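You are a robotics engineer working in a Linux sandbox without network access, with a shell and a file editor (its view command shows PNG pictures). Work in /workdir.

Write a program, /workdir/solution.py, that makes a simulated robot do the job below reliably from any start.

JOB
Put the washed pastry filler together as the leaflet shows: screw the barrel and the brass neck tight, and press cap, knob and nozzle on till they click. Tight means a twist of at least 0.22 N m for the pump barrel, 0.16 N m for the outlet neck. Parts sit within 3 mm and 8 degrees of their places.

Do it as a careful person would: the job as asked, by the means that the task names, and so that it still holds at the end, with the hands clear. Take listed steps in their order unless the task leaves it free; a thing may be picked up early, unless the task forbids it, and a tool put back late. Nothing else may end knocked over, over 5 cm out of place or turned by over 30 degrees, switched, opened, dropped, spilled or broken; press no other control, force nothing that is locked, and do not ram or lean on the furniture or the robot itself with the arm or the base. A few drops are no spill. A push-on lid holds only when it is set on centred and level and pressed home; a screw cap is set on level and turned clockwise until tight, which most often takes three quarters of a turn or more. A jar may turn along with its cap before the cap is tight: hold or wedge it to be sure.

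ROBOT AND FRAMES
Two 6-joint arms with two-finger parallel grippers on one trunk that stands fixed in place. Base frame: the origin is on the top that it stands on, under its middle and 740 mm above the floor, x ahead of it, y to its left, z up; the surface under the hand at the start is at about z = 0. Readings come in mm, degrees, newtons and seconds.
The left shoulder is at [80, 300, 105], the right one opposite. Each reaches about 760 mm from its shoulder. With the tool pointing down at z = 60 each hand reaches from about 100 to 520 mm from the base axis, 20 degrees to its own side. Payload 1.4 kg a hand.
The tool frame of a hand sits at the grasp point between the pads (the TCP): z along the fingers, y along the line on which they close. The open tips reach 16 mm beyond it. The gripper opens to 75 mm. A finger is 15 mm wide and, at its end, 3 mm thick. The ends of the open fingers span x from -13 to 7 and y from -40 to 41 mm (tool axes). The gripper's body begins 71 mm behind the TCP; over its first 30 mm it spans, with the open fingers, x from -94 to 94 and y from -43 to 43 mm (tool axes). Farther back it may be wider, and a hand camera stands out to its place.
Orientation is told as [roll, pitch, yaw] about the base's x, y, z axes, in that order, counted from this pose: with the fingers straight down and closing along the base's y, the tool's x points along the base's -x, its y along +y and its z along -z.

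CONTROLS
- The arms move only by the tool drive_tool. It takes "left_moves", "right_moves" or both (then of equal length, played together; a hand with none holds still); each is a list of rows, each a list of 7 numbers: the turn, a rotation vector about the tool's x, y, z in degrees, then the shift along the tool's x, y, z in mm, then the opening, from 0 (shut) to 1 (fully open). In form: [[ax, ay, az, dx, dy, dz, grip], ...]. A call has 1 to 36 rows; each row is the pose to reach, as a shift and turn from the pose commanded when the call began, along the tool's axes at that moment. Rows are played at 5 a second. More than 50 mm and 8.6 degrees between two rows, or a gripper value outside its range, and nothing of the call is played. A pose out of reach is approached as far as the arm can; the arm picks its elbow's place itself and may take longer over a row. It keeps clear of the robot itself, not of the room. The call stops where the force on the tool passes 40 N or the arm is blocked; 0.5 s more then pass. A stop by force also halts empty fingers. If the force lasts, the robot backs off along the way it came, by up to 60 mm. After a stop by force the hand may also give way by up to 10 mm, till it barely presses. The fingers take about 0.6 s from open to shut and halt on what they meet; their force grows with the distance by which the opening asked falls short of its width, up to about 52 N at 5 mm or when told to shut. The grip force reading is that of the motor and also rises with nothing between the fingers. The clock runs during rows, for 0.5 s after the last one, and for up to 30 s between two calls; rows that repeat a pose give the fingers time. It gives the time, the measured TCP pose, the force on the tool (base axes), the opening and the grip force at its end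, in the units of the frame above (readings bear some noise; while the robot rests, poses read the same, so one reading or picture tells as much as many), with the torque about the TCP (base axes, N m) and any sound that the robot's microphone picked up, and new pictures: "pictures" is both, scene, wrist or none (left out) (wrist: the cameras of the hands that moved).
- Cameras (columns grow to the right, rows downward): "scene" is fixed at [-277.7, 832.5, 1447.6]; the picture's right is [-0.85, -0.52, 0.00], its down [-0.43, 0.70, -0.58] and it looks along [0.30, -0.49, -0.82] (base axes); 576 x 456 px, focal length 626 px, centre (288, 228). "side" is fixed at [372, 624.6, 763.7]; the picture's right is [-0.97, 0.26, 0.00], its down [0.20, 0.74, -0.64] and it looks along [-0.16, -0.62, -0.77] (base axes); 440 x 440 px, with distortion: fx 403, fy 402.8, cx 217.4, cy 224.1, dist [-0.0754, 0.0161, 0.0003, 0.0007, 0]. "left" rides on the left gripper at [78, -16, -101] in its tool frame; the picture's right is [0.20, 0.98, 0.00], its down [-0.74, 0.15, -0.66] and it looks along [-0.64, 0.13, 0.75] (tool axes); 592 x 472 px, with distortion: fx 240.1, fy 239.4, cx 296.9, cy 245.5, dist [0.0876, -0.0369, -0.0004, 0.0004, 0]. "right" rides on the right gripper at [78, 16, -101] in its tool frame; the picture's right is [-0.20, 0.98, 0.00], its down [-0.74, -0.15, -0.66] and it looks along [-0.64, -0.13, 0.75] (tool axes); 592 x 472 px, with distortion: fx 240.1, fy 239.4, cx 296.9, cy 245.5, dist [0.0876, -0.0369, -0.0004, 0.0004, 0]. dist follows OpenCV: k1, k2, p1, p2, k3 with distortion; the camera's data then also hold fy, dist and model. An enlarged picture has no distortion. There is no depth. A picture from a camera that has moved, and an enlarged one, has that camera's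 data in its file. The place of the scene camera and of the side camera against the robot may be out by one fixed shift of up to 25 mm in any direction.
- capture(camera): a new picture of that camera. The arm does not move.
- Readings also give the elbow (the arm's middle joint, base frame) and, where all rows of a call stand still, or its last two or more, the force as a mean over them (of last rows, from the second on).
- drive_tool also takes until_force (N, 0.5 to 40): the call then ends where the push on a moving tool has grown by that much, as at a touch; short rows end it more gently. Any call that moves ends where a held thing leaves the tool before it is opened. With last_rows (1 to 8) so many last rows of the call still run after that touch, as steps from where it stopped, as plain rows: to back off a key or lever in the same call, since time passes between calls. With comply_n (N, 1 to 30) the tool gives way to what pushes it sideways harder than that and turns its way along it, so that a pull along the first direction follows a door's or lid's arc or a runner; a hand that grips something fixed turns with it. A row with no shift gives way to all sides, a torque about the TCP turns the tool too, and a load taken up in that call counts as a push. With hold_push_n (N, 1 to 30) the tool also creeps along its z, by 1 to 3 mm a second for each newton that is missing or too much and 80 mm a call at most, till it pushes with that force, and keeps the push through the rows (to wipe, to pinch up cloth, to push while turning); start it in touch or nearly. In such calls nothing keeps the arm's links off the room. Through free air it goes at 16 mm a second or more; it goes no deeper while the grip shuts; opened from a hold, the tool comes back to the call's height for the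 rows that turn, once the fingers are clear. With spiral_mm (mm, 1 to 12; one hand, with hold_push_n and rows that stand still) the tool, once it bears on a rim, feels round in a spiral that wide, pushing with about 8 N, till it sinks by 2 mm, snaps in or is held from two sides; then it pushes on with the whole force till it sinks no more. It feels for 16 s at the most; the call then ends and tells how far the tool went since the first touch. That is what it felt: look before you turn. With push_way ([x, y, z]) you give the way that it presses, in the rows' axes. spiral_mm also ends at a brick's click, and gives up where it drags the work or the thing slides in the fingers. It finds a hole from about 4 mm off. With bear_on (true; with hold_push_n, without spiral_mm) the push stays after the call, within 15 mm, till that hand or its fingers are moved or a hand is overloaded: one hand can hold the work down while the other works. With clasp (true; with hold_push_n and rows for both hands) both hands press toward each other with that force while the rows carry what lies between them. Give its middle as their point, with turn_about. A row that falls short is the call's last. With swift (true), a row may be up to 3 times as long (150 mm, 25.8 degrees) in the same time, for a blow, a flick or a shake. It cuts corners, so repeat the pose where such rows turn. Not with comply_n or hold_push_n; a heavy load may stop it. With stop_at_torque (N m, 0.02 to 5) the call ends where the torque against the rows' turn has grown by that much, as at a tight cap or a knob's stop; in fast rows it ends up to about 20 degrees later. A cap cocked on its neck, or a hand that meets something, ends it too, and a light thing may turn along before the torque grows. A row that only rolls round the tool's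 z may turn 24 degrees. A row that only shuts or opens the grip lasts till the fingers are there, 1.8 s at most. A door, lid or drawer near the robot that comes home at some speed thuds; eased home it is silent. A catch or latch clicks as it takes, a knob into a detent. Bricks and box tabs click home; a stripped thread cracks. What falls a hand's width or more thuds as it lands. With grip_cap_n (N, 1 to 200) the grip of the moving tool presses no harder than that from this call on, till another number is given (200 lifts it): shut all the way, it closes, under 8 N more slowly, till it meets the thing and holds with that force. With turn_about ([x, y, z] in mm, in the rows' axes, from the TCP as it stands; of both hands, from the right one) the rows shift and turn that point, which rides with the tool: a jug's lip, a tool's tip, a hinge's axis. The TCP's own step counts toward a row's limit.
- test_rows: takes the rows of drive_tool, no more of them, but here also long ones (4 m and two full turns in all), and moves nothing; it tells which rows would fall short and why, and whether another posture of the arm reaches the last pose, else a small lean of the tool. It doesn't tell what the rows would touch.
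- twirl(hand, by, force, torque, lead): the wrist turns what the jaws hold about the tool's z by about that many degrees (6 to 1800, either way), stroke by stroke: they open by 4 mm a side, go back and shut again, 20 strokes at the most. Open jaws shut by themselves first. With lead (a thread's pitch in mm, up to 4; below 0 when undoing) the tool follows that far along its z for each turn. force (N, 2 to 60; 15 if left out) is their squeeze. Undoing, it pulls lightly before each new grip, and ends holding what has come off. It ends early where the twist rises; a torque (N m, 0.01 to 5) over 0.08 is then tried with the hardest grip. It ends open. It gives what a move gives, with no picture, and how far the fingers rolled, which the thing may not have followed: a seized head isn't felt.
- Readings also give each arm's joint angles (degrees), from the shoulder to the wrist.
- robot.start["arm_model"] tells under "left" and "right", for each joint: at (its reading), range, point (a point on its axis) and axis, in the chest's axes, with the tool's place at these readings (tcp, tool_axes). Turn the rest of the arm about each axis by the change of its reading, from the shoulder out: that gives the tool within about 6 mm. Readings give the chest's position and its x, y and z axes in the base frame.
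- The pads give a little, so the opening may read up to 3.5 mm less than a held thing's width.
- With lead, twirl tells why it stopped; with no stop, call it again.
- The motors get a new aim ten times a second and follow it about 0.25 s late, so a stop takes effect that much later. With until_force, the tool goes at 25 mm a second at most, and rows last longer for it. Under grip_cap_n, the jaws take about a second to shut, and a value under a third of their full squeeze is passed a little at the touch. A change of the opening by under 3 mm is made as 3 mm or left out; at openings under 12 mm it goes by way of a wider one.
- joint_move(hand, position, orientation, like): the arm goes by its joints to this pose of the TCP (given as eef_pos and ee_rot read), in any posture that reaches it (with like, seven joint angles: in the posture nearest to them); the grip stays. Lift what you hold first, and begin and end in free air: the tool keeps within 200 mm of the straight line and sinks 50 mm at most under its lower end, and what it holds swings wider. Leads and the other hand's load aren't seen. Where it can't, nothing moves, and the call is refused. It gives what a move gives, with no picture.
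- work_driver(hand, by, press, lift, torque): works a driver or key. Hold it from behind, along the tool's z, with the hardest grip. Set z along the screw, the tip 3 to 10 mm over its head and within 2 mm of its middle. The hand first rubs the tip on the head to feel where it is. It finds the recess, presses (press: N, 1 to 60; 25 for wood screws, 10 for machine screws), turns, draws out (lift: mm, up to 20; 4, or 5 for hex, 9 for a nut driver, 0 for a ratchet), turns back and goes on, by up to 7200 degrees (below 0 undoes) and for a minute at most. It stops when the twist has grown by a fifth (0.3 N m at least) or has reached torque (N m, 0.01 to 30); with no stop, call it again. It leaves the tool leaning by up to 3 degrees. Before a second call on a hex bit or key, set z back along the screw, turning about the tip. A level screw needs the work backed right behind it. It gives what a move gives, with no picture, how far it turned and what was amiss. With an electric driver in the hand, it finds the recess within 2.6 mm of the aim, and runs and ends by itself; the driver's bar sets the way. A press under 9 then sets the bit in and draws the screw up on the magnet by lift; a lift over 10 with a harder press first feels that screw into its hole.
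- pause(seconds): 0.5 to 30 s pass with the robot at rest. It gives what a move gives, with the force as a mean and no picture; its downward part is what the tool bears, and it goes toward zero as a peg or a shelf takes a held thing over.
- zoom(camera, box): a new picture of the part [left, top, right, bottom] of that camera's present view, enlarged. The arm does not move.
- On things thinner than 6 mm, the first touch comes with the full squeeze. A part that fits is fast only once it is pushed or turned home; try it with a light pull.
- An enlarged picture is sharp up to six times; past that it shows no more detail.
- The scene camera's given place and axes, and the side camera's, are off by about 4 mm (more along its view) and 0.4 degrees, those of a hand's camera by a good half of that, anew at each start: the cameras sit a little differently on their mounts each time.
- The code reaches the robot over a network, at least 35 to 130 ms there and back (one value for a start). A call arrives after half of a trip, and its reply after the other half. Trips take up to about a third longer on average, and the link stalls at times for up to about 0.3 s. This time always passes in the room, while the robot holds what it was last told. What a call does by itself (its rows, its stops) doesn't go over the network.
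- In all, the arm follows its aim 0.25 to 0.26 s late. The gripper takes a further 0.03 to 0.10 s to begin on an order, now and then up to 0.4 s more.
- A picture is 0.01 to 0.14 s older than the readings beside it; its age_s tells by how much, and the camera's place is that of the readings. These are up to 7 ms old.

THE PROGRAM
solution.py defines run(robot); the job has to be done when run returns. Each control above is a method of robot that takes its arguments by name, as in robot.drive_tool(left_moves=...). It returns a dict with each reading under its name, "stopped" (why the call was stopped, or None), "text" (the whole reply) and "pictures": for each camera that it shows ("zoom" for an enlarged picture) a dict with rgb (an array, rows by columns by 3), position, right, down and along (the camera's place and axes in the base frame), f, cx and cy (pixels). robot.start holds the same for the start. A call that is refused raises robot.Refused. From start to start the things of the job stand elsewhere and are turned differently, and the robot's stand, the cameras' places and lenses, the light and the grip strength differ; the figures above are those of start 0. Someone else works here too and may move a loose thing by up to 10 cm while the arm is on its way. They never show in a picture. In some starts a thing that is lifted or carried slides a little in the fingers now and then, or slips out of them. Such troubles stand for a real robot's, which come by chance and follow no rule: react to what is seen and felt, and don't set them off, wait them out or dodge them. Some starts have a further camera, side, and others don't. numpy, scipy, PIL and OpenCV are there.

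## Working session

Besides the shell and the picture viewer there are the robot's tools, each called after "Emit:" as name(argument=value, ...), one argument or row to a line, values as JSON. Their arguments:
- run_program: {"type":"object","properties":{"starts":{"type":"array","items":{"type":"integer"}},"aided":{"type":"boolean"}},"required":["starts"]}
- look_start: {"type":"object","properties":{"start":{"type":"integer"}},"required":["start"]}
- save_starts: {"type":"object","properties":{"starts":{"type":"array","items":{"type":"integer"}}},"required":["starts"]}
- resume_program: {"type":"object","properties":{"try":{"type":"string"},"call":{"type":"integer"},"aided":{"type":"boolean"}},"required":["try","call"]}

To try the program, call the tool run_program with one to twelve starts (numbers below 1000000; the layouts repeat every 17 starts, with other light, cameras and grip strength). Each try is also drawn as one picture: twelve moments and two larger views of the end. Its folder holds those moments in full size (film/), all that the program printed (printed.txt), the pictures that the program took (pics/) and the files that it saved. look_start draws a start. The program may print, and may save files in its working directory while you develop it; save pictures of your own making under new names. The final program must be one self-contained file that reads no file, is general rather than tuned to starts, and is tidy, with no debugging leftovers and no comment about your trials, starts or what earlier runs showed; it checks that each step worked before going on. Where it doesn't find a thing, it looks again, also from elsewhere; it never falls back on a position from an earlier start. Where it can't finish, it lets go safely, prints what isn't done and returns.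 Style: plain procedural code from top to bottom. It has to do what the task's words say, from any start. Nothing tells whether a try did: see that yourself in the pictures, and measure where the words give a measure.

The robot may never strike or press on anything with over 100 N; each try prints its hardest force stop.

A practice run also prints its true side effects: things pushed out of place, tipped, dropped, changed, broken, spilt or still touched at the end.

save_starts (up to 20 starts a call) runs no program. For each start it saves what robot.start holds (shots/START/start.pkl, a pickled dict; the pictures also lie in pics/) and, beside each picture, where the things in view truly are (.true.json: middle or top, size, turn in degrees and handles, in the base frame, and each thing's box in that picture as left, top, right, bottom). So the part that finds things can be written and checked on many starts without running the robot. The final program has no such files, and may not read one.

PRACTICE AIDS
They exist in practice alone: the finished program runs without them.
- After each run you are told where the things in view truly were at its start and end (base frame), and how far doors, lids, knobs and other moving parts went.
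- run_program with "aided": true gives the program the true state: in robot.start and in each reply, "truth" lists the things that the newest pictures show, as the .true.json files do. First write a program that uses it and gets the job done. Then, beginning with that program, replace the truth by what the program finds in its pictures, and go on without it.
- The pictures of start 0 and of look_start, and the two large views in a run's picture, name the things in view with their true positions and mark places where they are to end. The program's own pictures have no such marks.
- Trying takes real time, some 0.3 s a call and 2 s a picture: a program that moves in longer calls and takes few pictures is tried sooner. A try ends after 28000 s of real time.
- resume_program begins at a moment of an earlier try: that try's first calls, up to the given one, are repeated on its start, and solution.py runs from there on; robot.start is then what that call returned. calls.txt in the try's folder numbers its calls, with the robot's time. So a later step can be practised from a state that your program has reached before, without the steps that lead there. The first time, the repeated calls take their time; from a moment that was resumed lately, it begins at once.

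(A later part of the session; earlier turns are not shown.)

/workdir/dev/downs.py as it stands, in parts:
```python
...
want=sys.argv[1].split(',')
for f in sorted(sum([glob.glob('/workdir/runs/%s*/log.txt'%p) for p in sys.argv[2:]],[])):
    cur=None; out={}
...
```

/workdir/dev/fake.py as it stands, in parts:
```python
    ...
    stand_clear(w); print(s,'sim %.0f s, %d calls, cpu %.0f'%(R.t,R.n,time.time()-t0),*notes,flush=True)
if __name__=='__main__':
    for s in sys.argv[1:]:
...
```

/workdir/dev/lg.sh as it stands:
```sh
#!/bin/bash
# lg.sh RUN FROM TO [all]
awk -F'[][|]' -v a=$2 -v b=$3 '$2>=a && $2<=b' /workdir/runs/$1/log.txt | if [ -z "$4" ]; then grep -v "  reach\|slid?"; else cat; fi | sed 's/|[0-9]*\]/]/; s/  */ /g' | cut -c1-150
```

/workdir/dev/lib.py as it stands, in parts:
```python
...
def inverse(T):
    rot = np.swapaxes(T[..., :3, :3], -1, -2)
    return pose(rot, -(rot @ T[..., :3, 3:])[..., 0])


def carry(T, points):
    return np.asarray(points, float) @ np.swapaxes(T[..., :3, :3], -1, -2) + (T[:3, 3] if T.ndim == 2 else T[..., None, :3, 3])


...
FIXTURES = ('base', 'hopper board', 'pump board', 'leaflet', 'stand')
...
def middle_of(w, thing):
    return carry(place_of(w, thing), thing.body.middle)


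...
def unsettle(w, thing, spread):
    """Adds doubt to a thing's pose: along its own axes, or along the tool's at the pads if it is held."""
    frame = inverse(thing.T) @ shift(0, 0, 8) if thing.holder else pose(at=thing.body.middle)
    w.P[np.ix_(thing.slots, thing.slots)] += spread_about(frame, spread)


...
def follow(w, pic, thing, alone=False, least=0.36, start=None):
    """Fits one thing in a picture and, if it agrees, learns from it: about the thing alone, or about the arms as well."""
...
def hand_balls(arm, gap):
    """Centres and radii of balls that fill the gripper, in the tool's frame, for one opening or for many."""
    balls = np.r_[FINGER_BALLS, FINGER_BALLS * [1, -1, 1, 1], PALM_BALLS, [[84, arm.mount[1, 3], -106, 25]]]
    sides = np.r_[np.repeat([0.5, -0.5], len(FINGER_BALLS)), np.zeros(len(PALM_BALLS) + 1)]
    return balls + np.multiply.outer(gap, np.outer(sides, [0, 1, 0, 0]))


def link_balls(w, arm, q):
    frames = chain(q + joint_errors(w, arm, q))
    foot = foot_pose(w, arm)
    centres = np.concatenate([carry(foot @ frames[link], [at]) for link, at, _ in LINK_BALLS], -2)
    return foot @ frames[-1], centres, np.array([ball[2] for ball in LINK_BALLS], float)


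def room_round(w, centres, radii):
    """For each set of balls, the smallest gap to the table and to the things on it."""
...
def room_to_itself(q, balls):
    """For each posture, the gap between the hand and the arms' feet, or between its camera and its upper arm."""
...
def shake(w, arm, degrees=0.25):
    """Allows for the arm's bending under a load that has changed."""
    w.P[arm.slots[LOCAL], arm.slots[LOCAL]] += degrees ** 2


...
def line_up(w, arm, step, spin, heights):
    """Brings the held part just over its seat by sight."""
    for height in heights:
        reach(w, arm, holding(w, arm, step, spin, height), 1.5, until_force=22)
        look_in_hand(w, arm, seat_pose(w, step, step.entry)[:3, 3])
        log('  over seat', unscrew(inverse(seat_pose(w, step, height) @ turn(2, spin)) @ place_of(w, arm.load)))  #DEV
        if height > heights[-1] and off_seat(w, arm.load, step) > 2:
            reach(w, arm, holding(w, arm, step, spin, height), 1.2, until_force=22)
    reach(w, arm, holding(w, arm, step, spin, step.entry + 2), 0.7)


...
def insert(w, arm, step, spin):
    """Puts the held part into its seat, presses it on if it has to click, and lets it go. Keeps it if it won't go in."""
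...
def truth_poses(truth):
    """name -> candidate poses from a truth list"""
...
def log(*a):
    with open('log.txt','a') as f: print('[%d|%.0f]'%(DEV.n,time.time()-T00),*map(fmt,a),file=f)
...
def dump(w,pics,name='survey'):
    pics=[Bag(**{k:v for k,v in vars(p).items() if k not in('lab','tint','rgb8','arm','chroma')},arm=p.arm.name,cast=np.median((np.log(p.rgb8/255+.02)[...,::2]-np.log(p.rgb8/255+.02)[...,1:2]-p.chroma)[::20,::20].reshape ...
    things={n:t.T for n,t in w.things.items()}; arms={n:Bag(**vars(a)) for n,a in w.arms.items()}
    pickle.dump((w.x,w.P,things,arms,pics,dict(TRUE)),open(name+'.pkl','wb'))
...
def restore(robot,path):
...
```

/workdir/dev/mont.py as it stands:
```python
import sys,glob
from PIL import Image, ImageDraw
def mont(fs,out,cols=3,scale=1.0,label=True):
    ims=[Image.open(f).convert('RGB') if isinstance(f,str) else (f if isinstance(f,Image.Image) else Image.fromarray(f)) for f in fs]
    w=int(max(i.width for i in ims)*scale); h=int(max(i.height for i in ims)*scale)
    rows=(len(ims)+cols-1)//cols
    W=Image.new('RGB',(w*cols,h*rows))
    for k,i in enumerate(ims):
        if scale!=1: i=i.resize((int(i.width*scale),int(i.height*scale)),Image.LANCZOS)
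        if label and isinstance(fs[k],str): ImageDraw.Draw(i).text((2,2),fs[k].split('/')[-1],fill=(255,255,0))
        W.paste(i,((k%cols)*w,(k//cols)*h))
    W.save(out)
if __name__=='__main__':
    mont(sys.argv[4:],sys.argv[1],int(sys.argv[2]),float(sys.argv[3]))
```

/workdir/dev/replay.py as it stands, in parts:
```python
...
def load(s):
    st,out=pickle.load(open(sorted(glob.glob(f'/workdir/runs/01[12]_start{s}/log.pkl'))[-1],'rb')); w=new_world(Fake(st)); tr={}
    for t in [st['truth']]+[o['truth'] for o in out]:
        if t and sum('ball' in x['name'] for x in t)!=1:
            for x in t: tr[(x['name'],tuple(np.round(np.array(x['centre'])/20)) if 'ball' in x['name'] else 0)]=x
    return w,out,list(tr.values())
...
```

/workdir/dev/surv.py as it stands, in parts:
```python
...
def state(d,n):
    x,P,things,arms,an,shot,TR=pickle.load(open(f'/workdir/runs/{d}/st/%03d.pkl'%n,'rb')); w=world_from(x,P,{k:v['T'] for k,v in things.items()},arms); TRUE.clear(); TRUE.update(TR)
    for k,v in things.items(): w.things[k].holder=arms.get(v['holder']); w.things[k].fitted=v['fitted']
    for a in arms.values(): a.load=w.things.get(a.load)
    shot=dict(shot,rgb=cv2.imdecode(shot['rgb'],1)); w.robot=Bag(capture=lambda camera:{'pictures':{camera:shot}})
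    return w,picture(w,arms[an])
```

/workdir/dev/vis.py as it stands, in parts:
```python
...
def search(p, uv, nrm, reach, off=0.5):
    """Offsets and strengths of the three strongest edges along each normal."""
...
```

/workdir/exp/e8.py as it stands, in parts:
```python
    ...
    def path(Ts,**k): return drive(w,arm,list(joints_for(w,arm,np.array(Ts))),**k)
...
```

View /tmp/m.png

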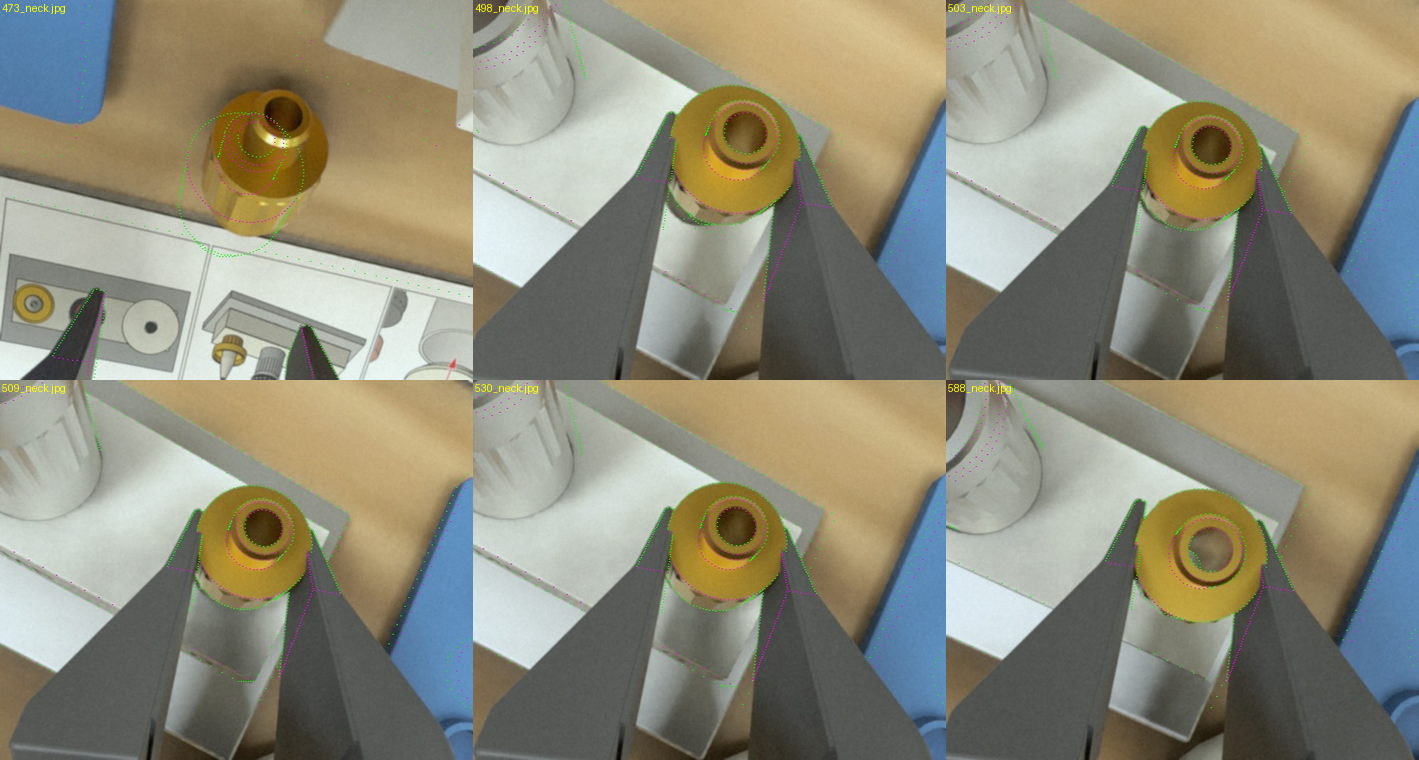

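```bash
cd /workdir && cat > /tmp/t2.py <<'E'
import sys; sys.path.insert(0,'/workdir/dev')
from surv import *
run,name=sys.argv[1:3]
for n in map(int,sys.argv[3:]):
    x,P,things,arms,an,shot,TR=pickle.load(open(f'/workdir/runs/{run}/st/%03d.pkl'%n,'rb'))
    w,pic=state(run,n); t=w.things[name]; B=truth_poses([TRUE['base']])['base'][0]
    pre=carry(inverse(w.base.T),middle_of(w,t))
    res=[]
    for m in [m for m in w.things.values() if m.T is not None and (m.name in FIXTURES[:3] or m.fitted)]:
        f=follow(w,pic,m)
        if f: res.append('%s %.2f/%.2f/%.0f'%(m.name[:4],f.match,f.share,f.surprise))
    follow(w,pic,t)
    print(n,'true',carry(inverse(B),TRUE[t.kind]['centre']),TRUE[t.kind]['tilt'],'pre',pre,'post',carry(inverse(w.base.T),middle_of(w,t)),*res)
print(TRUE['base'])
E
python3 /tmp/t2.py 026_start38 neck 498 503 509 511 513 516 521 527 530 536 588 591 597
```

```text
498 true [86.  2. 94.] 1 pre [84.15  0.36 93.15] post [82.62  1.77 93.58] base 0.44/1.00/3 hopp 0.05/0.30/0 barr 0.20/0.26/0 ball 0.22/0.32/0
503 true [86.  1. 78.] 1 pre [84.09  0.31 77.83] post [83.14  1.57 77.7 ] base 0.46/1.00/3 hopp 0.06/0.42/0 barr 0.11/0.19/0
509 true [87.  1. 72.] 1 pre [84.07  0.97 71.5 ] post [87.06  1.07 73.05] base 0.55/0.95/2 hopp 0.04/0.62/0 barr 0.60/0.11/1
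511 true [87.  1. 72.] 2 pre [83.82  1.16 70.07] post [87.17  1.32 72.46] base 0.60/0.96/2 hopp 0.04/0.66/0 barr 0.56/0.10/0
513 true [88.  2. 72.] 2 pre [84.93  1.9  71.56] post [87.93  1.92 73.13] base 0.60/0.96/2 hopp 0.26/0.63/3 barr 0.61/0.11/0
516 true [85.  0. 77.] 1 pre [83.15  0.19 78.21] post [82.33  0.12 77.13] base 0.50/1.00/3 hopp 0.04/0.41/0 barr 0.12/0.18/0
521 true [86.  0. 72.] 1 pre [82.96  0.27 70.02] post [86.39  0.53 72.37] base 0.60/0.96/3 hopp 0.04/0.66/0 barr 0.57/0.11/0
527 true [87.  0. 94.] 1 pre [84.77 -0.54 93.3 ] post [83.56  0.47 93.38] base 0.44/1.00/3 hopp 0.05/0.33/0 barr 0.18/0.26/1 ball 0.21/0.30/0
530 true [87.  0. 77.] 1 pre [84.   -0.2  77.16] post [83.66  0.01 76.81] base 0.49/1.00/0 hopp 0.06/0.44/0 barr 0.11/0.16/0
536 true [87.  1. 72.] 1 pre [83.83  1.25 70.54] post [87.18  1.34 72.46] base 0.59/0.95/2 hopp 0.04/0.62/0 barr 0.56/0.10/0
588 true [85.  0. 91.] 1 pre [82.89 -0.23 90.89] post [83.01 -0.14 91.77] base 0.58/0.78/1 hopp 0.49/0.40/2 barr 0.26/0.30/0
591 true [85.  1. 75.] 0 pre [83.16  1.07 75.73] post [82.99  1.09 75.33] base 0.63/0.74/1 hopp 0.49/0.48/2 barr 0.20/0.21/0
597 true [84.  0. 68.] 0 pre [82.03 -0.24 66.92] post [84.22 -0.14 68.74] base 0.76/0.73/1 hopp 0.31/0.68/2 barr 0.56/0.15/2
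{'name': 'pastry filler base', 'centre': [345.0, 15.0, 25.0], 'size': [244.0, 120.0, 50.0], 'yaw': -90.0, 'tilt': 0, 'foot_top_z': [0.0, 50.0]}
```

```bash
cd /workdir && cat > dev/overseat.py <<'E'
import sys,re; sys.path.insert(0,'/workdir/dev')
from surv import *
import lib
lib.log=lambda *a:None
def cases(runs):
    for f in sorted(sum([glob.glob('/workdir/runs/%s*/log.txt'%p) for p in runs],[])):
        prev=''; last=-99
        for l in open(f):
            n=int(l[1:l.index('|')])
            if 'over seat' in l:
                yield f.split('/')[-2],n,n-last>6
                last=n
def run_one(run,n,deg):
    w,pic=state(run,n); arm=pic.arm; t=arm.load
    if deg: shake(w,arm,deg)
    ms=[]
    for m in [m for m in w.things.values() if m.T is not None and (m.name in FIXTURES[:3] or m.fitted)]:
        f=follow(w,pic,m)
        if m is w.base: ms=f.match if f else 0
    unsettle(w,t,[0.5,0.1,0.5,0.3,1.5,0.3]); follow(w,pic,t,least=0.27)
    B=truth_poses([TRUE['base']])['base'][0]
    e=carry(inverse(w.base.T),middle_of(w,t))-carry(inverse(B),TRUE[t.kind]['centre'])
    return t.kind,e,ms
if __name__=='__main__':
    out=[]
    for run,n,first in cases(sys.argv[2:]):
        try: r=[run_one(run,n,d) for d in (0,0.25,0.5)]
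        except Exception as ex: print(run,n,ex); continue
        out.append((run,n,first,r))
    pickle.dump(out,open(sys.argv[1],'wb'))
E
export OMP_NUM_THREADS=1 OPENBLAS_NUM_THREADS=1; (timeout 570 python3 dev/overseat.py /tmp/o1.pkl 026_start3 026_start50 024_start17 024_start25 &  timeout 570 python3 dev/overseat.py /tmp/o2.pkl 026_start4; wait) 2>&1 | tail -5
cat > /tmp/t3.py <<'E'
import pickle,numpy as np
np.set_printoptions(precision=2,suppress=True,linewidth=200)
o=pickle.load(open('/tmp/o1.pkl','rb'))+pickle.load(open('/tmp/o2.pkl','rb'))
o=[c for c in o if c[3][0][0]!='ball']
for first in (True,False):
    E=np.array([[np.hypot(*r[1][:2]) for r in c[3]] for c in o if c[2]==first]); print(first,len(E),'mean',E.mean(0),'>1.5',(E>1.5).mean(0),'>2.2',(E>2.2).mean(0))
for run,n,first,r in o:
    e=[np.hypot(*x[1][:2]) for x in r]
    if max(e)>2.2: print(run[4:],n,int(first),r[0][0],np.array(e),np.array([x[2] for x in r]))
E
python3 /tmp/t3.py
```

```text
True 164 mean [0.94 0.85 0.85] >1.5 [0.17 0.12 0.1 ] >2.2 [0.06 0.04 0.04]
False 155 mean [0.81 0.78 0.74] >1.5 [0.09 0.08 0.06] >2.2 [0.03 0.03 0.02]
start17 761 0 hopper [1.95 2.21 2.8 ] [0.21 0.22 0.22]
start36 170 1 cage [2.87 2.84 2.63] [0.53 0.56 0.59]
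start36 177 1 cage [2.9  2.81 2.71] [0.6  0.61 0.63]
start38 498 1 neck [3.38 3.37 1.05] [0.44 0.44 0.62]
start38 503 0 neck [2.92 2.88 0.94] [0.46 0.48 0.59]
start38 516 1 neck [2.69 0.74 0.82] [0.5  0.61 0.61]
start38 527 1 neck [3.47 0.33 0.54] [0.44 0.59 0.61]
start38 530 0 neck [3.35 3.36 0.52] [0.49 0.49 0.59]
start38 543 1 neck [3.24 3.24 0.63] [0.47 0.47 0.6 ]
start50 700 1 cover [2.42 2.41 2.4 ] [0.48 0.48 0.48]
start50 703 0 cover [2.24 2.24 2.26] [0.49 0.49 0.49]
start43 500 1 piston [4.36 0.57 0.25] [0.57 0.81 0.81]
start43 535 0 piston [2.44 2.44 2.44] [0 0 0]
start44 259 1 barrel [2.56 1.08 5.11] [0.39 0.41 0.38]
start44 562 1 nozzle [2.2  2.17 3.61] [0.42 0.43 0.43]
start44 639 1 collar [2.19 2.22 0.97] [0.66 0.67 0.69]
start46 674 1 cover [2.3  2.26 2.23] [0.68 0.7  0.7 ]
```

```bash
cd /workdir && export OMP_NUM_THREADS=1; f(){ awk -v a="DONE $2" -v b="DONE $3" '$0~a"$"{f=1} $0~b"$"{f=0} f' runs/$1/log.txt | grep "depth\|over seat" | sed 's/^\[\([0-9]*\)|.*/\1/' | tr '\n' ' '; }; python3 /tmp/t2.py 026_start39 cage $(f 026_start39 "ball 2" cage) | cut -c1-130; python3 /tmp/t2.py 026_start38 hopper $(f 026_start38 collar hopper) | cut -c1-130;  python3 /tmp/t2.py 026_start44 nozzle $(f 026_start44 knob nozzle) | cut -c1-150
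```

```text
143 true [-78.  -1.  93.] 0 pre [-78.34  -0.28  92.94] post [-77.85  -0.61  92.68] base 0.69/1.00/1 hopp 0.37/0.79/1 ball 0.29/0.4
145 true [-78.  -2.  76.] 0 pre [-78.48  -1.31  76.22] post [-78.49  -1.06  76.28] base 0.64/1.00/0 hopp 0.35/0.84/0
150 true [-77.  -2.  73.] 1 pre [-77.07  -1.04  71.75] post [-76.73  -1.05  73.19] base 0.75/1.00/0 hopp 0.34/0.83/0
152 true [-77.  -2.  73.] 1 pre [-76.63  -1.59  71.43] post [-76.73  -1.21  73.3 ] base 0.74/1.00/0 hopp 0.34/0.83/0
154 true [-77.  -3.  73.] 1 pre [-77.2   -1.8   71.87] post [-77.11  -1.63  73.25] base 0.75/1.00/0 hopp 0.34/0.83/0
156 true [-77.  -1.  75.] 1 pre [-77.36  -0.42  76.08] post [-77.23  -0.32  75.87] base 0.65/1.00/1 hopp 0.34/0.83/0
162 true [-79.  -3.  73.] 1 pre [-78.7   -2.29  71.96] post [-78.74  -2.4   73.3 ] base 0.71/1.00/0 hopp 0.34/0.83/0
164 true [-79.  -3.  73.] 1 pre [-78.12  -2.34  72.  ] post [-78.67  -2.32  73.16] base 0.72/1.00/0 hopp 0.35/0.84/0
166 true [-78.  -4.  73.] 1 pre [-77.81  -2.64  71.73] post [-78.52  -2.68  73.15] base 0.66/0.99/0 hopp 0.34/0.84/0
168 true [-77.   0.  92.] 0 pre [-77.23   0.57  92.42] post [-76.93   0.69  92.32] base 0.66/1.00/0 hopp 0.37/0.77/0 ball 0.34/0.5
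172 true [-77.  -1.  75.] 0 pre [-77.21   0.08  76.  ] post [-76.86  -0.25  75.64] base 0.57/1.00/1 hopp 0.34/0.84/0
176 true [-78.  -2.  73.] 1 pre [-78.13  -1.84  71.71] post [-78.5   -1.39  73.24] base 0.68/0.99/0 hopp 0.34/0.83/0
178 true [-78.  -2.  73.] 1 pre [-78.1   -2.43  70.97] post [-78.5   -1.5   73.23] base 0.66/0.99/1 hopp 0.34/0.83/0
180 true [-79.  -3.  73.] 1 pre [-78.8   -1.9   71.73] post [-79.19  -1.66  73.21] base 0.75/1.00/0 hopp 0.34/0.83/0
182 true [-78.   0.  77.] 1 pre [-78.19   0.36  77.19] post [-78.34   0.61  77.15] base 0.57/1.00/0 hopp 0.34/0.83/0
187 true [-78.  -1.  67.] 1 pre [-78.65   0.09  67.18] post [-78.45   0.21  67.27] base 0.71/1.00/0 hopp 0.35/0.85/0
{'name': 'pastry filler base', 'centre': [345.0, 215.0, 25.0], 'size': [244.0, 120.0, 50.0], 'yaw': -90.0, 'tilt': 0, 'foot_top_z'
981 true [-78.   2. 128.] 1 pre [-78.76   0.69 130.57] post [-78.47   1.13 129.89] base 0.49/1.00/4 hopp 0.03/0.29/0 pump 0.70/0.2
984 true [-79.   0. 111.] 0 pre [-78.64  -0.72 113.05] post [-78.86  -0.48 112.75] base 0.41/1.00/2 hopp 0.15/0.16/0 pump 0.68/0.3
986 true [-78.   0.  95.] 1 pre [-78.91  -1.21  97.08] post [-78.57  -0.79  97.31] base 0.40/1.00/2 hopp 0.31/0.12/0 pump 0.66/0.3
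992 true [-78.   2.  94.] 2 pre [-78.18   0.35  92.37] post [-79.09   1.3   94.24] base 0.41/1.00/1 pump 0.66/0.36/1 coll 0.16/0.2
994 true [-78.   2.  94.] 3 pre [-78.33  -1.15  88.96] post [-78.61   1.43  94.92] base 0.40/1.00/3 pump 0.68/0.36/1 coll 0.18/0.2
996 true [-77.   2.  94.] 2 pre [-76.41  -0.06  94.42] post [-76.64   0.98  95.7 ] base 0.40/1.00/1 pump 0.64/0.35/1 coll 0.23/0.2
998 true [-77.   2.  96.] 1 pre [-77.4    1.31  98.25] post [-77.47   1.14  97.63] base 0.40/1.00/1 hopp 0.33/0.17/0 pump 0.65/0.3
1002 true [-79.   2.  94.] 1 pre [-79.37   0.21  92.65] post [-79.37   1.01  95.  ] base 0.42/1.00/0 hopp 0.31/0.12/0 pump 0.65/0.
1004 true [-79.   2.  94.] 2 pre [-79.59  -1.62  88.74] post [-79.65   1.19  95.12] base 0.41/1.00/3 pump 0.68/0.35/1 coll 0.24/0.
1006 true [-76.   4.  94.] 2 pre [-75.21   1.69  94.22] post [-75.9    2.94  95.67] base 0.44/1.00/1 hopp 0.30/0.14/0 pump 0.63/0.
1008 true [-77.   0. 128.] 1 pre [-77.05  -0.43 130.58] post [-77.09  -0.78 130.31] base 0.49/1.00/1 hopp 0.15/0.42/0 pump 0.69/0.
1011 true [-78.   1. 112.] 0 pre [-77.91  -0.37 113.76] post [-78.07   0.29 113.71] base 0.43/1.00/1 hopp 0.22/0.29/0 pump 0.68/0.
1013 true [-78.   1.  95.] 0 pre [-78.65  -0.32  96.34] post [-78.53  -0.15  96.12] base 0.41/1.00/1 hopp 0.22/0.15/0 pump 0.67/0.
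1016 true [-78.   0.  85.] 0 pre [-78.71  -0.6   86.39] post [-78.12  -0.33  86.33] base 0.38/1.00/0 hopp 0.33/0.14/0 pump 0.63/0.
{'name': 'pastry filler base', 'centre': [345.0, 15.0, 25.0], 'size': [244.0, 120.0, 50.0], 'yaw': -90.0, 'tilt': 0, 'foot_top_z':
562 true [ 83.   4. 129.] 2 pre [ 84.41   0.85 130.65] post [ 85.11   3.48 133.6 ] base 0.42/1.00/6 pump 0.02/0.13/0 neck 0.12/0.34/0 cap 0.39/0.33/6 
567 true [ 81.  -1. 112.] 1 pre [ 83.2   -0.95 116.48] post [ 82.92  -0.96 116.37] base 0.44/1.00/0 pump 0.01/0.17/0 neck 0.30/0.29/3 cap 0.39/0.27/6 
573 true [ 82.   0. 112.] 2 pre [ 83.98  -0.21 113.18] post [ 82.99  -0.54 113.26] base 0.42/1.00/2 pump 0.03/0.16/0 neck 0.31/0.24/2 cap 0.35/0.33/4 
575 true [ 82.   0. 112.] 3 pre [ 83.95  -1.67 112.83] post [ 83.98  -0.16 116.85] base 0.39/1.00/2 pump 0.01/0.14/0 neck 0.25/0.29/0 cap 0.32/0.34/6 
577 true [ 83.   4. 111.] 3 pre [ 84.14   2.1  113.78] post [ 84.58   3.67 116.73] base 0.46/1.00/1 pump 0.03/0.18/0 neck 0.23/0.21/1 cap 0.34/0.29/8 
582 true [ 83.   0. 109.] 2 pre [ 84.6   -0.25 114.09] post [ 84.82   0.21 113.58] base 0.45/1.00/1 pump 0.02/0.19/0 neck 0.30/0.19/1 cap 0.39/0.22/5 
587 true [ 84.   1. 109.] 2 pre [ 84.44  -1.17 112.03] post [ 85.63   0.69 110.  ] base 0.47/1.00/3 pump 0.04/0.17/0 neck 0.31/0.14/1 cap 0.37/0.24/4 
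589 true [ 84.   1. 106.] 2 pre [ 84.89  -1.25 108.03] post [ 85.73   0.79 106.41] base 0.48/1.00/3 pump 0.03/0.18/0 neck 0.33/0.13/1 cap 0.35/0.24/4 
{'name': 'pastry filler base', 'centre': [345.0, 115.0, 25.0], 'size': [244.0, 120.0, 50.0], 'yaw': -90.0, 'tilt': 0, 'foot_top_z': [0.0, 50.0]}
```

```bash
cd /workdir && dev/lg.sh 026_start38 760 786 | tail -24; echo; grep -n "passed its limit" runs/026_start4[45]/log.txt | cut -c1-160; dev/lg.sh 026_start44 555 570 all | cut -c1-140
```

```text
[760] press 10 [-2.9 -2.5 11.3] [1.7 1.6 0.3]
[761] HEARD snap
[761] press 18 [-2.2 -2.5 21.6] [1.5 1.4 -2.1]
[767] see knob (0.75 1 0.30 [0.11 -0.04 -0.04 0.29 0.02 0.00]) 4 [ 1.2 -0.4 2.4] tilt 1/0
[767] true 144.08 [345 3 154] yaw 131 tilt 0 (142.00 167.00)
[767] == CP 767 knob 
[767] stroke left 30.00 105 [-0.0 -2.4 15.1]
[770] see knob (0.74 1 0.55 [0.20 -0.13 -0.18 -0.00 0.00 0.01]) 4 [ 1.2 -0.2 2. ] tilt 1/0
[774] see knob (0.60 1 0.37 [0.15 -0.13 -0.14 -0.16 -0.10 0.01]) 4 [1.2 0. 1.8] tilt 1/0
[776] == CP 776 knob fast
[778] press 10 [-1.2 -0.4 14.7] [1.0 0.3 -2.7]
[779] press 18 [-2.9 1.8 22.0] [0.8 1.4 -7.9]
[780] press 25 [-3.7 1.2 28.7] [0.2 2.7 -13.1]
[781] STOP drive_tool stopped in row 3 (left hand): the force on the tool passed its limit at 42 N (the readings are from after the 
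[781] press 32 [-4.9 -0.4 39.5] [2.7 1.3 -4.8]
[786] see knob (0.79 1 0.16 [-0.09 0.05 -0.02 -0.14 0.12 -0.00]) 5 [ 0.9 -0.7 1.2] tilt 0/0
[786] true 142.94 [345 3 154] yaw 133 tilt 0 (142.00 167.00)
[786] DONE knob
[786] == CP 786 nozzle 

runs/026_start44/log.txt:427:[557|2171] STOP drive_tool stopped in row 1 (right hand): the force on the tool passed its limit at 40 N (the readings are from aft
runs/026_start45/log.txt:99:[161|560] STOP drive_tool stopped in row 2 (right hand): the force on the tool passed its limit at 40 N (the readings are from after
[555] reach [-2.8 -0.0 1.1]
[556] reach [-2.7 0.0 -0.7]
[556] close nozzle [2.4 1.4 -0.7 -0.5 0.7 0.7]
[557] STOP drive_tool stopped in row 1 (right hand): the force on the tool passed its limit at 40 N (the readings are from after the
[557] gap 21.90 23.00
[559] slid? [0.39 0.39 0.23 0.12 0.10 0.17 0.21 0.14 0.17]
[559] see nozzle (0.39 0.81 2.68 [3.7 -1.0 0.6 -0.1 -1.5 -0.0]) 0 [ 2.6 -0.9 0.2] tilt 99/99
[561] reach [0.5 -0.5 -1.6]
[562] slid? [0.44 0.42 0.18 0.15 0.05 0.18 0.24 0.14 0.22]
[562] see nozzle (0.43 0.82 0.18 [-0.21 0.02 0.39 -0.06 -0.02 -0.01]) 1 [ 2.1 -0.5 4.6] tilt 1/2
[562] over seat [-2.9 -1.5 1.4 0.6 -0.6 -0.9]
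[563] reach [1.1 0.0 0.9]
[564] reach [0.51 0.44 0.23]
[565] reach [-1.6 0.7 3.1]
[566] reach [-1.0 0.8 0.2]
[567] slid? [0.44 0.42 0.38 0.14 0.09 0.21 0.28 0.11 0.19]
[567] see nozzle (0.44 0.82 0.02 [-0.03 -0.04 -0.05 -0.04 0.05 -0.01]) 1 [1.9 0. 4.4] tilt 0/1
[567] over seat [1.6 0.0 0.2 -0.0 -0.4 0.2]
[568] reach [-0.9 0.7 1.2]
[569] reach [-0.4 0.3 1.1]
[570] reach [-0.6 0.4 1.2]
```

```bash
cd /workdir && awk '/DONE ball 2/{f=1} /DONE cage/{f=0} f' runs/026_start45/log.txt | grep -v "slid?" | sed 's/|[0-9]*\]/]/; s/  */ /g' | cut -c1-130 | sed -n '12,75p'
```

```text
[140] see cage (0.61 0.76 0.53 [-0.60 0.20 -0.20 -0.12 0.23 -0.34]) 0 [-3.6 0.8 -1.3] tilt 104/103
[140] set down [190.0 42.8 14.1] 0 51.62
[143] see cage (0.52 0.79 0.09 [-0.06 -0.04 0.02 -0.08 0.09 -0.38]) 1 [ 0.5 -0.9 0.1] tilt 99/98
[144] reach [-0.30 0.46 -0.56]
[147] == CP 147 cage 
[151] inspect cage [189.2 19.4 10.3] 0.73 [ 1.6 0.2 -0.1] tilt 104/103
[151] plan cage right lean 58 G [12.6 0.0 41.1] first 22.25 last 19.29 onward 19.29 0
[155] see cage (0.70 1 3.02 [0.2 2.0 -0.9 1.3 1.3 7.9]) 2 [ 0.8 -1.1 -0.5] tilt 103/103
[156] reach [-2.0 0.9 0.1]
[157] reach [-0.85 0.34 -0.60]
[158] see cage (0.66 1 1.60 [-0.3 0.2 -0.6 -0.3 0.0 -1.3]) 2 [ 0.3 -0.9 -0.7] tilt 103/103
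[159] reach [0.9 -4.0 0.2]
[160] reach [0.1 -4.2 -2.5]
[161] STOP drive_tool stopped in row 2 (right hand): the force on the tool passed its limit at 40 N (the readings are from after t
[162] == CP 162 cage 
[167] inspect cage [189.7 18.2 9.1] 0.75 [ 1.3 1. -1.1] tilt 105/103
[167] plan cage right lean 58 G [12.6 0.0 41.1] first 27.32 last 19.32 onward 19.32 8
[171] see cage (0.66 1 3.61 [-0.7 -2.4 0.1 -2.6 -2.6 -0.5]) 2 [ 1.1 -1. -0.4] tilt 101/103
[172] reach [-1.8 4.7 2.2]
[173] reach [-1.5 2.3 0.6]
[174] reach [1.2 -0.1 -0.1]
[175] reach [-0.1 -2.1 -0.8]
[176] reach [0.1 0.1 -1.3]
[177] see cage (0.68 1 0.46 [0.25 0.01 -0.33 0.05 -0.20 0.08]) 2 [ 1. -1. -0.4] tilt 101/103
[178] reach [-3.0 -2.3 -1.4]
[179] reach [-3.0 -1.9 -1.4]
[180] reach [-2.7 -1.9 -1.3]
[181] reach [3.3 6.8 2.8]
[182] == CP 182 cage 
[187] inspect cage [190.5 17.5 9.4] 0.75 [ 1.1 1.2 -1.2] tilt 105/103
[187] plan cage right lean 58 G [12.6 0.0 41.1] first 42.32 last 19.37 onward 19.37 48
[191] see cage (0.66 1 4.36 [-0.9 -2.4 0.5 -2.5 -2.5 -0.3]) 2 [ 1.3 -0.9 -0.5] tilt 101/103
[192] reach [0.4 3.9 2.0]
[193] reach [-0.9 1.4 -0.1]
[194] reach [-2.4 -2.4 -3.1]
[195] reach [-0.8 -1.0 -2.2]
[196] reach [0.6 1.4 0.5]
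[197] see cage (0.68 1 0.18 [0.14 -0.06 -0.24 0.08 -0.12 0.03]) 2 [ 1.1 -0.9 -0.6] tilt 101/103
[198] reach [-2.4 -4.8 -1.6]
[199] reach [-2.9 -4.5 -2.4]
[200] reach [-2.9 -3.6 -1.5]
[201] reach [-2.8 -3.4 -2.9]
[202] == CP 202 cage 
[208] inspect cage [191.2 17.3 9.3] 0.75 [ 1. 1.3 -1.4] tilt 105/103
[208] plan cage right lean 58 G [12.6 0.0 41.1] first 67.32 last 19.41 onward 19.41 48
[212] see cage (0.67 1 3.84 [-0.9 -2.3 0.3 -1.2 -1.9 0.5]) 2 [ 1. -0.8 -0.8] tilt 103/103
[213] reach [-1.3 2.6 1.3]
[214] reach [1.1 3.2 1.8]
[215] reach [-0.2 2.0 -0.0]
[216] reach [-2.2 -3.5 -2.9]
[217] reach [0.2 -2.2 -3.2]
[218] reach [1.7 0.7 0.0]
[219] reach [1.1 0.7 0.2]
[220] see cage (0.67 1 0.20 [0.03 -0.18 -0.03 -0.10 -0.11 0.32]) 2 [ 0.8 -0.8 -0.9] tilt 103/103
[221] reach [-0.3 -1.9 -0.7]
[222] reach [-2.2 0.7 -0.0]
[223] reach [-1.6 0.7 -1.0]
[224] reach [-1.0 0.3 -0.9]
[224] close cage [0.4 1.0 0.8 -0.2 -0.2 0.1]
[225] gap 12.90 13
[227] see cage (0.39 0.49 2.44 [-0.5 0.8 -1.4 -0.2 -0.8 -1.1]) 2 [ 1.5 -1.4 -0.2] tilt 103/102
[229] reach [0.32 0.86 0.22]
[230] see cage (0.28 0.41 0.78 [0.10 0.05 0.16 -0.22 0.27 0.07]) 1 [ 0.5 -0.4 1.6] tilt 1/2
[230] over seat [-0.8 -0.8 -0.5 -0.1 1.2 -0.1]
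```

```bash
cd /workdir && cat > dev/qq.sh <<'E'
#!/bin/bash
# qq.sh RUN l|r FROM TO
awk -v a=$3 -v b=$4 -v h=$2 '$1>=a && $1<=b {o=(h=="l")?2:12; printf "%d: %s %s %s %s %s %s F %s %s %s\n",$1,$(o+1),$(o+2),$(o+4),$(o+5),$(o+6)-90,$(o+7),$(o+8),$(o+9),$(o+10)}' /workdir/runs/$1/q.txt
E
chmod +x dev/qq.sh; dev/qq.sh 026_start45 r 153 162; echo;  dev/qq.sh 026_start45 r 170 182; cat > /tmp/t4.py <<'E'
import sys; sys.path.insert(0,'/workdir/dev')
from surv import *
run,side=sys.argv[1:3]; cp=int(sys.argv[3])
w=restore(None,'/workdir/runs/%s/cp/%04d.pkl'%(run,cp)); arm=w.arms[side]; o=0 if side=='left' else 10
Q={int(l.split()[0]):np.array(l.split()[2:],float)[o:o+7] for l in open('/workdir/runs/%s/q.txt'%run)}
sg=np.array([-1,1,1,1,-1,-1]) if side=='left' else 1
for n in map(int,sys.argv[4:]):
    r=Q[n]; q=np.array([r[0],r[1],r[3],r[4],r[5]-90,r[6]])*sg
    T,links,rad=link_balls(w,arm,q[None]); balls=hand_balls(arm,30)
    C=carry(T[0],balls[:,:3]); print(n,q,'tcp',T[0,:3,3],'z',T[0,:3,2],'x',T[0,:3,0],'self',room_to_itself(q[None],balls))
    g=room_round(w,C[None],balls[:,3])[0]; i=np.argsort(g)[:2]; i=np.r_[i,len(g)-1,72+np.argmin(g[72:])]
    for k in i: print('   room %.1f'%g[k],balls[k],C[k])
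    print('   links',room_round(w,links,rad)[0])
E
python3 /tmp/t4.py 026_start45 right 162 159 160 178
```

```text
153: -60.2 -25.4 96.1 69.5 0 0.1 F -1.2 -1.5 -0.7
154: 57.5 -12.6 139.5 15.0 -21.7 -24.4 F 0.6 1.3 1.5
156: 64.4 -14.6 140.9 11.7 -11.4 -22.5 F 2.2 2.2 1.2
157: 64.3 -11.3 145.2 4.3 -10.9 -22.1 F 0.0 0.0 2.2
159: 63.0 -8.3 147.4 0.2 -12.5 -22.0 F -2.0 -10.6 18.9
160: 63.0 -7.7 147.4 0.1 -12.6 -21.9 F -2.4 -15.1 23.9
161: 63.3 -8.0 147.4 -1.0 -12.3 -21.7 F -2.4 -7.3 7.1
162: 63.8 -14.0 140.2 12.5 -12.3 -21.8 F -0.6 -0.6 -3.2

170: 56.0 -11.5 138.6 14.9 -23.6 -25.0 F 0.6 0.5 1.8
172: 59.5 -10.5 135.8 17.2 -21.4 -23.7 F -2.4 -3.9 -1.7
173: 59.4 -10.5 135.8 17.7 -20.6 -22.7 F 2.3 2.4 -0.4
174: 58.7 -10.4 135.8 18.1 -20.7 -22.6 F 0.2 0.7 -0.3
175: 58.8 -7.7 139.8 11.9 -20.6 -22.5 F 0.7 0.7 1.9
176: 59.0 -7.5 139.9 11.3 -20.6 -22.5 F -0.1 -0.6 1.2
178: 59.5 -5.2 143.1 5.9 -20.5 -22.3 F 0.6 -4.2 10.5
179: 59.3 -5.2 143.1 5.9 -20.8 -22.1 F -3.8 -8.1 11.9
180: 59.1 -5.0 143.0 5.8 -21.1 -22.0 F -5.8 -12.1 14.4
181: 58.9 -4.6 142.9 3.0 -21.1 -22.6 F 0.2 0.7 2.3
182: 58.7 -10.9 136.1 16.2 -21.1 -23.1 F 0.2 0.3 -3.9
159 [ 63.   -8.3 147.4   0.2 -12.5 -22. ] tcp [188.72  -6.4   17.37] z [ 0.12  0.69 -0.71] x [ 0.03 -0.72 -0.69] self [113.66]
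   room -0.1 [ 5.39 16.61 14.5   1.61] [174.14   0.75   1.52]
   room 2.3 [ 2.02 16.61 14.5   1.61] [174.04   3.18   3.86]
   room 8.0 [  84.     15.88 -106.     25.  ] [ 162.83 -139.17   33.05]
   room 8.0 [  84.     15.88 -106.     25.  ] [ 162.83 -139.17   33.05]
   links [54. 54. 49. 59. 64. 54. 57. 59.]
160 [ 63.   -7.7 147.4   0.1 -12.6 -21.9] tcp [188.17  -6.75  14.53] z [ 0.12  0.69 -0.72] x [ 0.03 -0.73 -0.69] self [113.89]
   room -2.9 [ 5.39 16.61 14.5   1.61] [173.49   0.3   -1.28]
   room -0.6 [ 2.02 16.61 14.5   1.61] [173.4    2.75   1.04]
   room 6.3 [  84.     15.88 -106.     25.  ] [ 162.36 -139.4    31.28]
   room 6.3 [  84.     15.88 -106.     25.  ] [ 162.36 -139.4    31.28]
   links [54. 54. 49. 59. 64. 54. 57. 59.]
178 [ 59.5  -5.2 143.1   5.9 -20.5 -22.3] tcp [186.13  -4.69  16.91] z [ 0.    0.68 -0.73] x [-0.03 -0.73 -0.68] self [114.64]
   room 0.7 [  5.39 -16.61  14.5    1.61] [202.62   0.76   2.31]
   room 1.3 [ 5.39 16.61 14.5   1.61] [169.43   1.65   2.91]
   room 12.9 [  84.     15.88 -106.     25.  ] [ 167.06 -137.88   37.92]
   room 12.9 [  84.     15.88 -106.     25.  ] [ 167.06 -137.88   37.92]
   links [ 54.    54.    49.    59.    64.    54.   169.07 128.81]
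```

```bash
cd /workdir && cat > /tmp/t5.py <<'E'
import glob,re,numpy as np
np.set_printoptions(precision=1,suppress=True,linewidth=200)
F=[];big=[]
for d in sorted(glob.glob('/workdir/runs/02[346]_*')):
    try: Q={int(l.split()[0]):np.array(l.split()[2:],float) for l in open(d+'/q.txt')}
    except: continue
    ks=sorted(Q); cur=''; L=open(d+'/log.txt').readlines()
    for i,l in enumerate(L):
        m=re.search(r'== CP \d+ (\w+)',l)
        if m: cur=m.group(1)
        if '   reach' in l:
            n=int(l[1:l.index('|')]); p=ks[ks.index(n)-1]
            o=0 if np.abs(Q[n][:7]-Q[p][:7]).max()>=np.abs(Q[n][10:17]-Q[p][10:17]).max() else 10
            f=Q[n][o+7:o+10]; F.append(f)
            if f[2]>8.5: big.append((d[-12:].replace('start',''),n,cur,f,l.split('reach')[1].strip()))
F=np.array(F); print(len(F),np.percentile(F[:,2],[1,10,50,90,99]),np.percentile(np.linalg.norm(F,axis=1),[50,90,99]))
for b in big: print(*b)
E
python3 /tmp/t5.py | cut -c1-90 | awk 'NR==1||NR%2==0' | head -40
```

```text
4371 [-4.5 -2.3  0.6  2.7 16.6] [ 3.1  7.1 17.7]
s/023_1 191 gasket [ 4.3 -0.7 16.6] [-2.1 0.7 2.4]
s/023_1 193 gasket [ 0.3  1.1 22.3] [-1.7 0.5 1.9]
s/023_4 243 cage [ 0.6 -1.   9.5] [0.1 -1.9 -0.2]
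s/023_4 246 cage [ 1.2 -3.4 13.9] [-0.7 -1.6 -0.8]
s/023_4 296 cage [ -2.9 -10.8  14. ] [0.7 -2.8 -0.1]
/024_17 322 neck [ 3.5  0.4 18.4] [-2.8 -1.1 1.1]
/024_17 324 neck [ 2.2  0.3 22.3] [-2.4 -1.0 1.0]
/024_21 242 cage [ 4.8  9.4 20.7] [-2.2 0.0 2.6]
/024_21 244 cage [ 4.2  7.  19. ] [-2.8 -2.4 2.2]
/024_21 262 cage [-1.2  5.1 10.1] [-4.0 0.5 2.0]
/024_22 513 piston [-2.6  1.2 10.3] [4.8 -2.7 4.7]
/024_22 515 piston [ 0.3  0.2 13.9] [3.2 -1.6 2.7]
/024_22 518 piston [-2.   0.2 18.2] [3.3 -0.7 3.5]
/024_22 520 piston [-2.8  0.8 17. ] [4.2 -1.2 3.4]
/024_22 523 piston [-2.   1.5 19.4] [1.2 0.1 2.8]
/024_22 525 piston [-1.8  1.7 22.6] [2.6 -0.5 2.5]
/024_22 533 piston [-2.6  0.4 17.6] [-2.3 1.0 0.8]
/024_22 535 piston [-3.9  1.5 17.4] [1.1 0.4 0.9]
/024_22 538 piston [-2.8  1.8 17.8] [3.3 -1.1 2.0]
/024_22 540 piston [ 1.9  1.  16.6] [2.2 -1.0 1.8]
/024_22 550 piston [-0.2  1.8 13.8] [-3.0 0.7 -3.8]
/024_22 552 piston [ 0.4  2.  12.7] [-4.2 0.4 -3.9]
/024_22 555 piston [-2.7  0.1 13.2] [-0.1 -0.3 -1.8]
/024_22 557 piston [-0.6 -0.3 13. ] [-0.6 0.0 -2.1]
/024_22 565 piston [ 0.  -1.1 11.4] [-3.0 0.4 -2.2]
/024_22 570 piston [-1.9  0.   8.6] [1.6 -0.3 -0.8]
/024_22 572 piston [ 0.5  0.5 11.6] [0.88 -0.10 0.50]
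/024_23 130 ball [-5.8  0.4 14.5] [1.7 -1.9 4.3]
/024_30 535 neck [-5.9 -4.   8.9] [-1.8 1.5 0.2]
/024_31 280 gasket [ 3.   2.1 10.3] [0.3 0.0 1.7]
/024_31 669 knob [-1.9  0.6  9.8] [-3.5 -1.0 -0.7]
/024_31 671 knob [-9.  -0.6 14. ] [-3.0 -1.2 -0.7]
/024_31 689 knob [-4.   0.7 11.3] [-1.4 -0.5 -0.4]
/024_31 843 hopper [3.6 0.8 8.8] [-1.7 0.9 9.6]
/024_31 845 hopper [ 3.9 -1.2 10.4] [-1.7 0.9 9.5]
/024_31 873 hopper [ 1.  -1.3 17. ] [-1.1 0.4 1.0]
/024_31 876 hopper [-1.   3.9 30.1] [-2.4 2.0 2.5]
/024_31 879 hopper [-1.7  5.9 29.3] [3.8 4.6 0.2]
/024_31 882 hopper [-1.2  2.4 23.7] [-0.3 -0.5 -1.8]
```

```bash
cd /workdir && for s in 40 44 43 38; do echo "-- $s"; grep -B3 -A0 "== CP [0-9]* [a-z2 ]*$" runs/026_start$s/log.txt | grep -B1 "== CP" | grep -A1 "see \|reach" | grep -v "^--" | sed 's/|[0-9]*\]/]/; s/  */ /g' | paste - - | grep -v "\] reach \[-\?[01]\.[0-9]* -\?[01]\.[0-9]* -\?[01]\." | cut -c1-170; done; dev/lg.sh 026_start46 0 999 | grep -B6 -A4 SLIPPED | cut -c1-130
```

```text
-- 40
[414] see cap (0.00 1 0.04 [-0.06 -0.01 0.05 0.02 0.04 0.00]) 1 [-67.6 44.2 0.1] tilt 1/0	[415] == CP 415 cap 
-- 44
[614] reach [-2.2 1.8 1.3]	[615] == CP 615 collar 
-- 43
[217] reach [-1.1 -2.2 0.8]	[217] == CP 217 gasket fast
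[246] see barrel (0.24 0.88 1.07 [-0.07 -0.03 0.07 0.09 -0.41 0.02]) 1 [ 1.9 -5.7 -1.3] tilt 92/91	[247] == CP 247 barrel 
[465] see piston (0.23 1 1.63 [0.4 0.9 0.2 2.2 -0.9 -0.0]) 1 [-9.7 -5.5 1.6] tilt 14/0	[466] == CP 466 piston 
[475] see piston (0.23 1 1.34 [0.7 1.1 0.1 2.2 -1.0 -0.0]) 1 [-8.7 -6.2 1.6] tilt 13/0	[476] == CP 476 piston 
-- 38
[112] see ball 2 (0.08 1 0.05 [-0.58 0.22 -0.13 -0.02 0.01 0.04]) 0 [-9.3 -1.2 -1.3] tilt 1/0	[113] == CP 113 ball 2 
[250] reach [2.4 -7.2 2.8]	[253] == CP 253 cage 
[473] see neck (0.11 1 4.01 [-2.0 2.5 -2.1 -0.7 -1.6 0.5]) 0 [1.4 1.1 1.2] tilt 89/90	[474] == CP 474 neck 
[823] see nozzle (0.36 1 4.87 [-0.3 1.2 0.4 0.4 -0.1 0.1]) 1 [ 2.2 -2.7 3.9] tilt 100/101	[825] == CP 825 nozzle 
[836] see nozzle (0.36 1 2.94 [-0.10 0.83 0.70 0.11 -0.00 0.06]) 1 [ 1.5 -2.6 3.6] tilt 101/101	[838] == CP 838 nozzle 
[851] see nozzle (0.35 1 4.35 [0.2 1.1 0.6 0.1 -0.1 0.1]) 1 [ 1.6 -2.5 3.5] tilt 100/101	[853] == CP 853 nozzle 
[863] see nozzle (0.37 1 2.38 [-0.09 0.84 0.28 0.41 -0.02 0.03]) 1 [ 1.8 -2.2 3.6] tilt 100/101	[865] == CP 865 nozzle 
[322] see neck (0.42 0.96 4.73 [0.2 1.5 -0.7 0.1 -0.0 0.0]) 1 [ 0.9 -0.3 -0.2] tilt 90/90
[324] close neck [0.70 -0.43 0.54 -0.01 0.25 -0.31]
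[325] gap 29.40 32.00
[327] see neck (0.03 0.86 0.97 [-1.0 -0.1 -0.2 -0.4 -1.8 0.0]) 1 [ 8.1 1.8 40.3] tilt 90/87
[327] see neck (0.04 0.81 0.70 [-4.6 0.0 0.3 0.7 2.7 -0.0]) 1 [ 8.1 1.8 40.3] tilt 90/87
[328] STOP drive_tool stopped in row 1 (left hand): the held thing left the tool; the commanded pose is now the measured one
[328] SLIPPED
[328] == CP 328 neck 
[333] inspect neck [327.6 -120.5 34.5] 0.49 [ 1.3 0.7 -3.7] tilt 90/90
[333] plan neck left lean 44 G [6.9 0.0 31.6] first 20.76 last 9.84 onward 9.84 0
[337] see neck (0.35 0.96 0.17 [0.29 0.40 0.27 0.06 0.01 0.00]) 1 [1. 0.4 0. ] tilt 90/90
--
[421] plan piston left lean 90 G [7.0 0.0 8.0] first 14.83 last inf onward 73.14 46
[424] see piston (0.62 0.77 4.04 [4.0 0.5 1.1 -0.8 -2.4 0.0]) 2 [-0.7 0.4 0.4] tilt 95/95
[428] see piston (0.59 0.82 0.80 [0.81 0.05 -0.37 -0.04 -0.07 0.01]) 2 [-0.4 0.3 -0.1] tilt 95/95
[430] close piston [-0.3 -0.1 1.1 -0.2 0.3 -0.1]
[431] gap 27.60 29
[432] STOP drive_tool stopped in row 6 (left hand): the held thing left the tool; the commanded pose is now the measured one
[432] SLIPPED
[432] == CP 432 piston 
[436] inspect piston [424.9 128.5 57.2] 0.55 [ 1.9 1.5 -2.2] tilt 94/95
[436] plan piston left lean 58 G [8.8 0.0 98.7] first 45.50 last 13.34 onward 13.34 46
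[439] see piston (0.62 0.91 3.65 [0.1 1.3 1.5 0.1 1.3 0.0]) 3 [0.7 0.5 0.1] tilt 95/95
```

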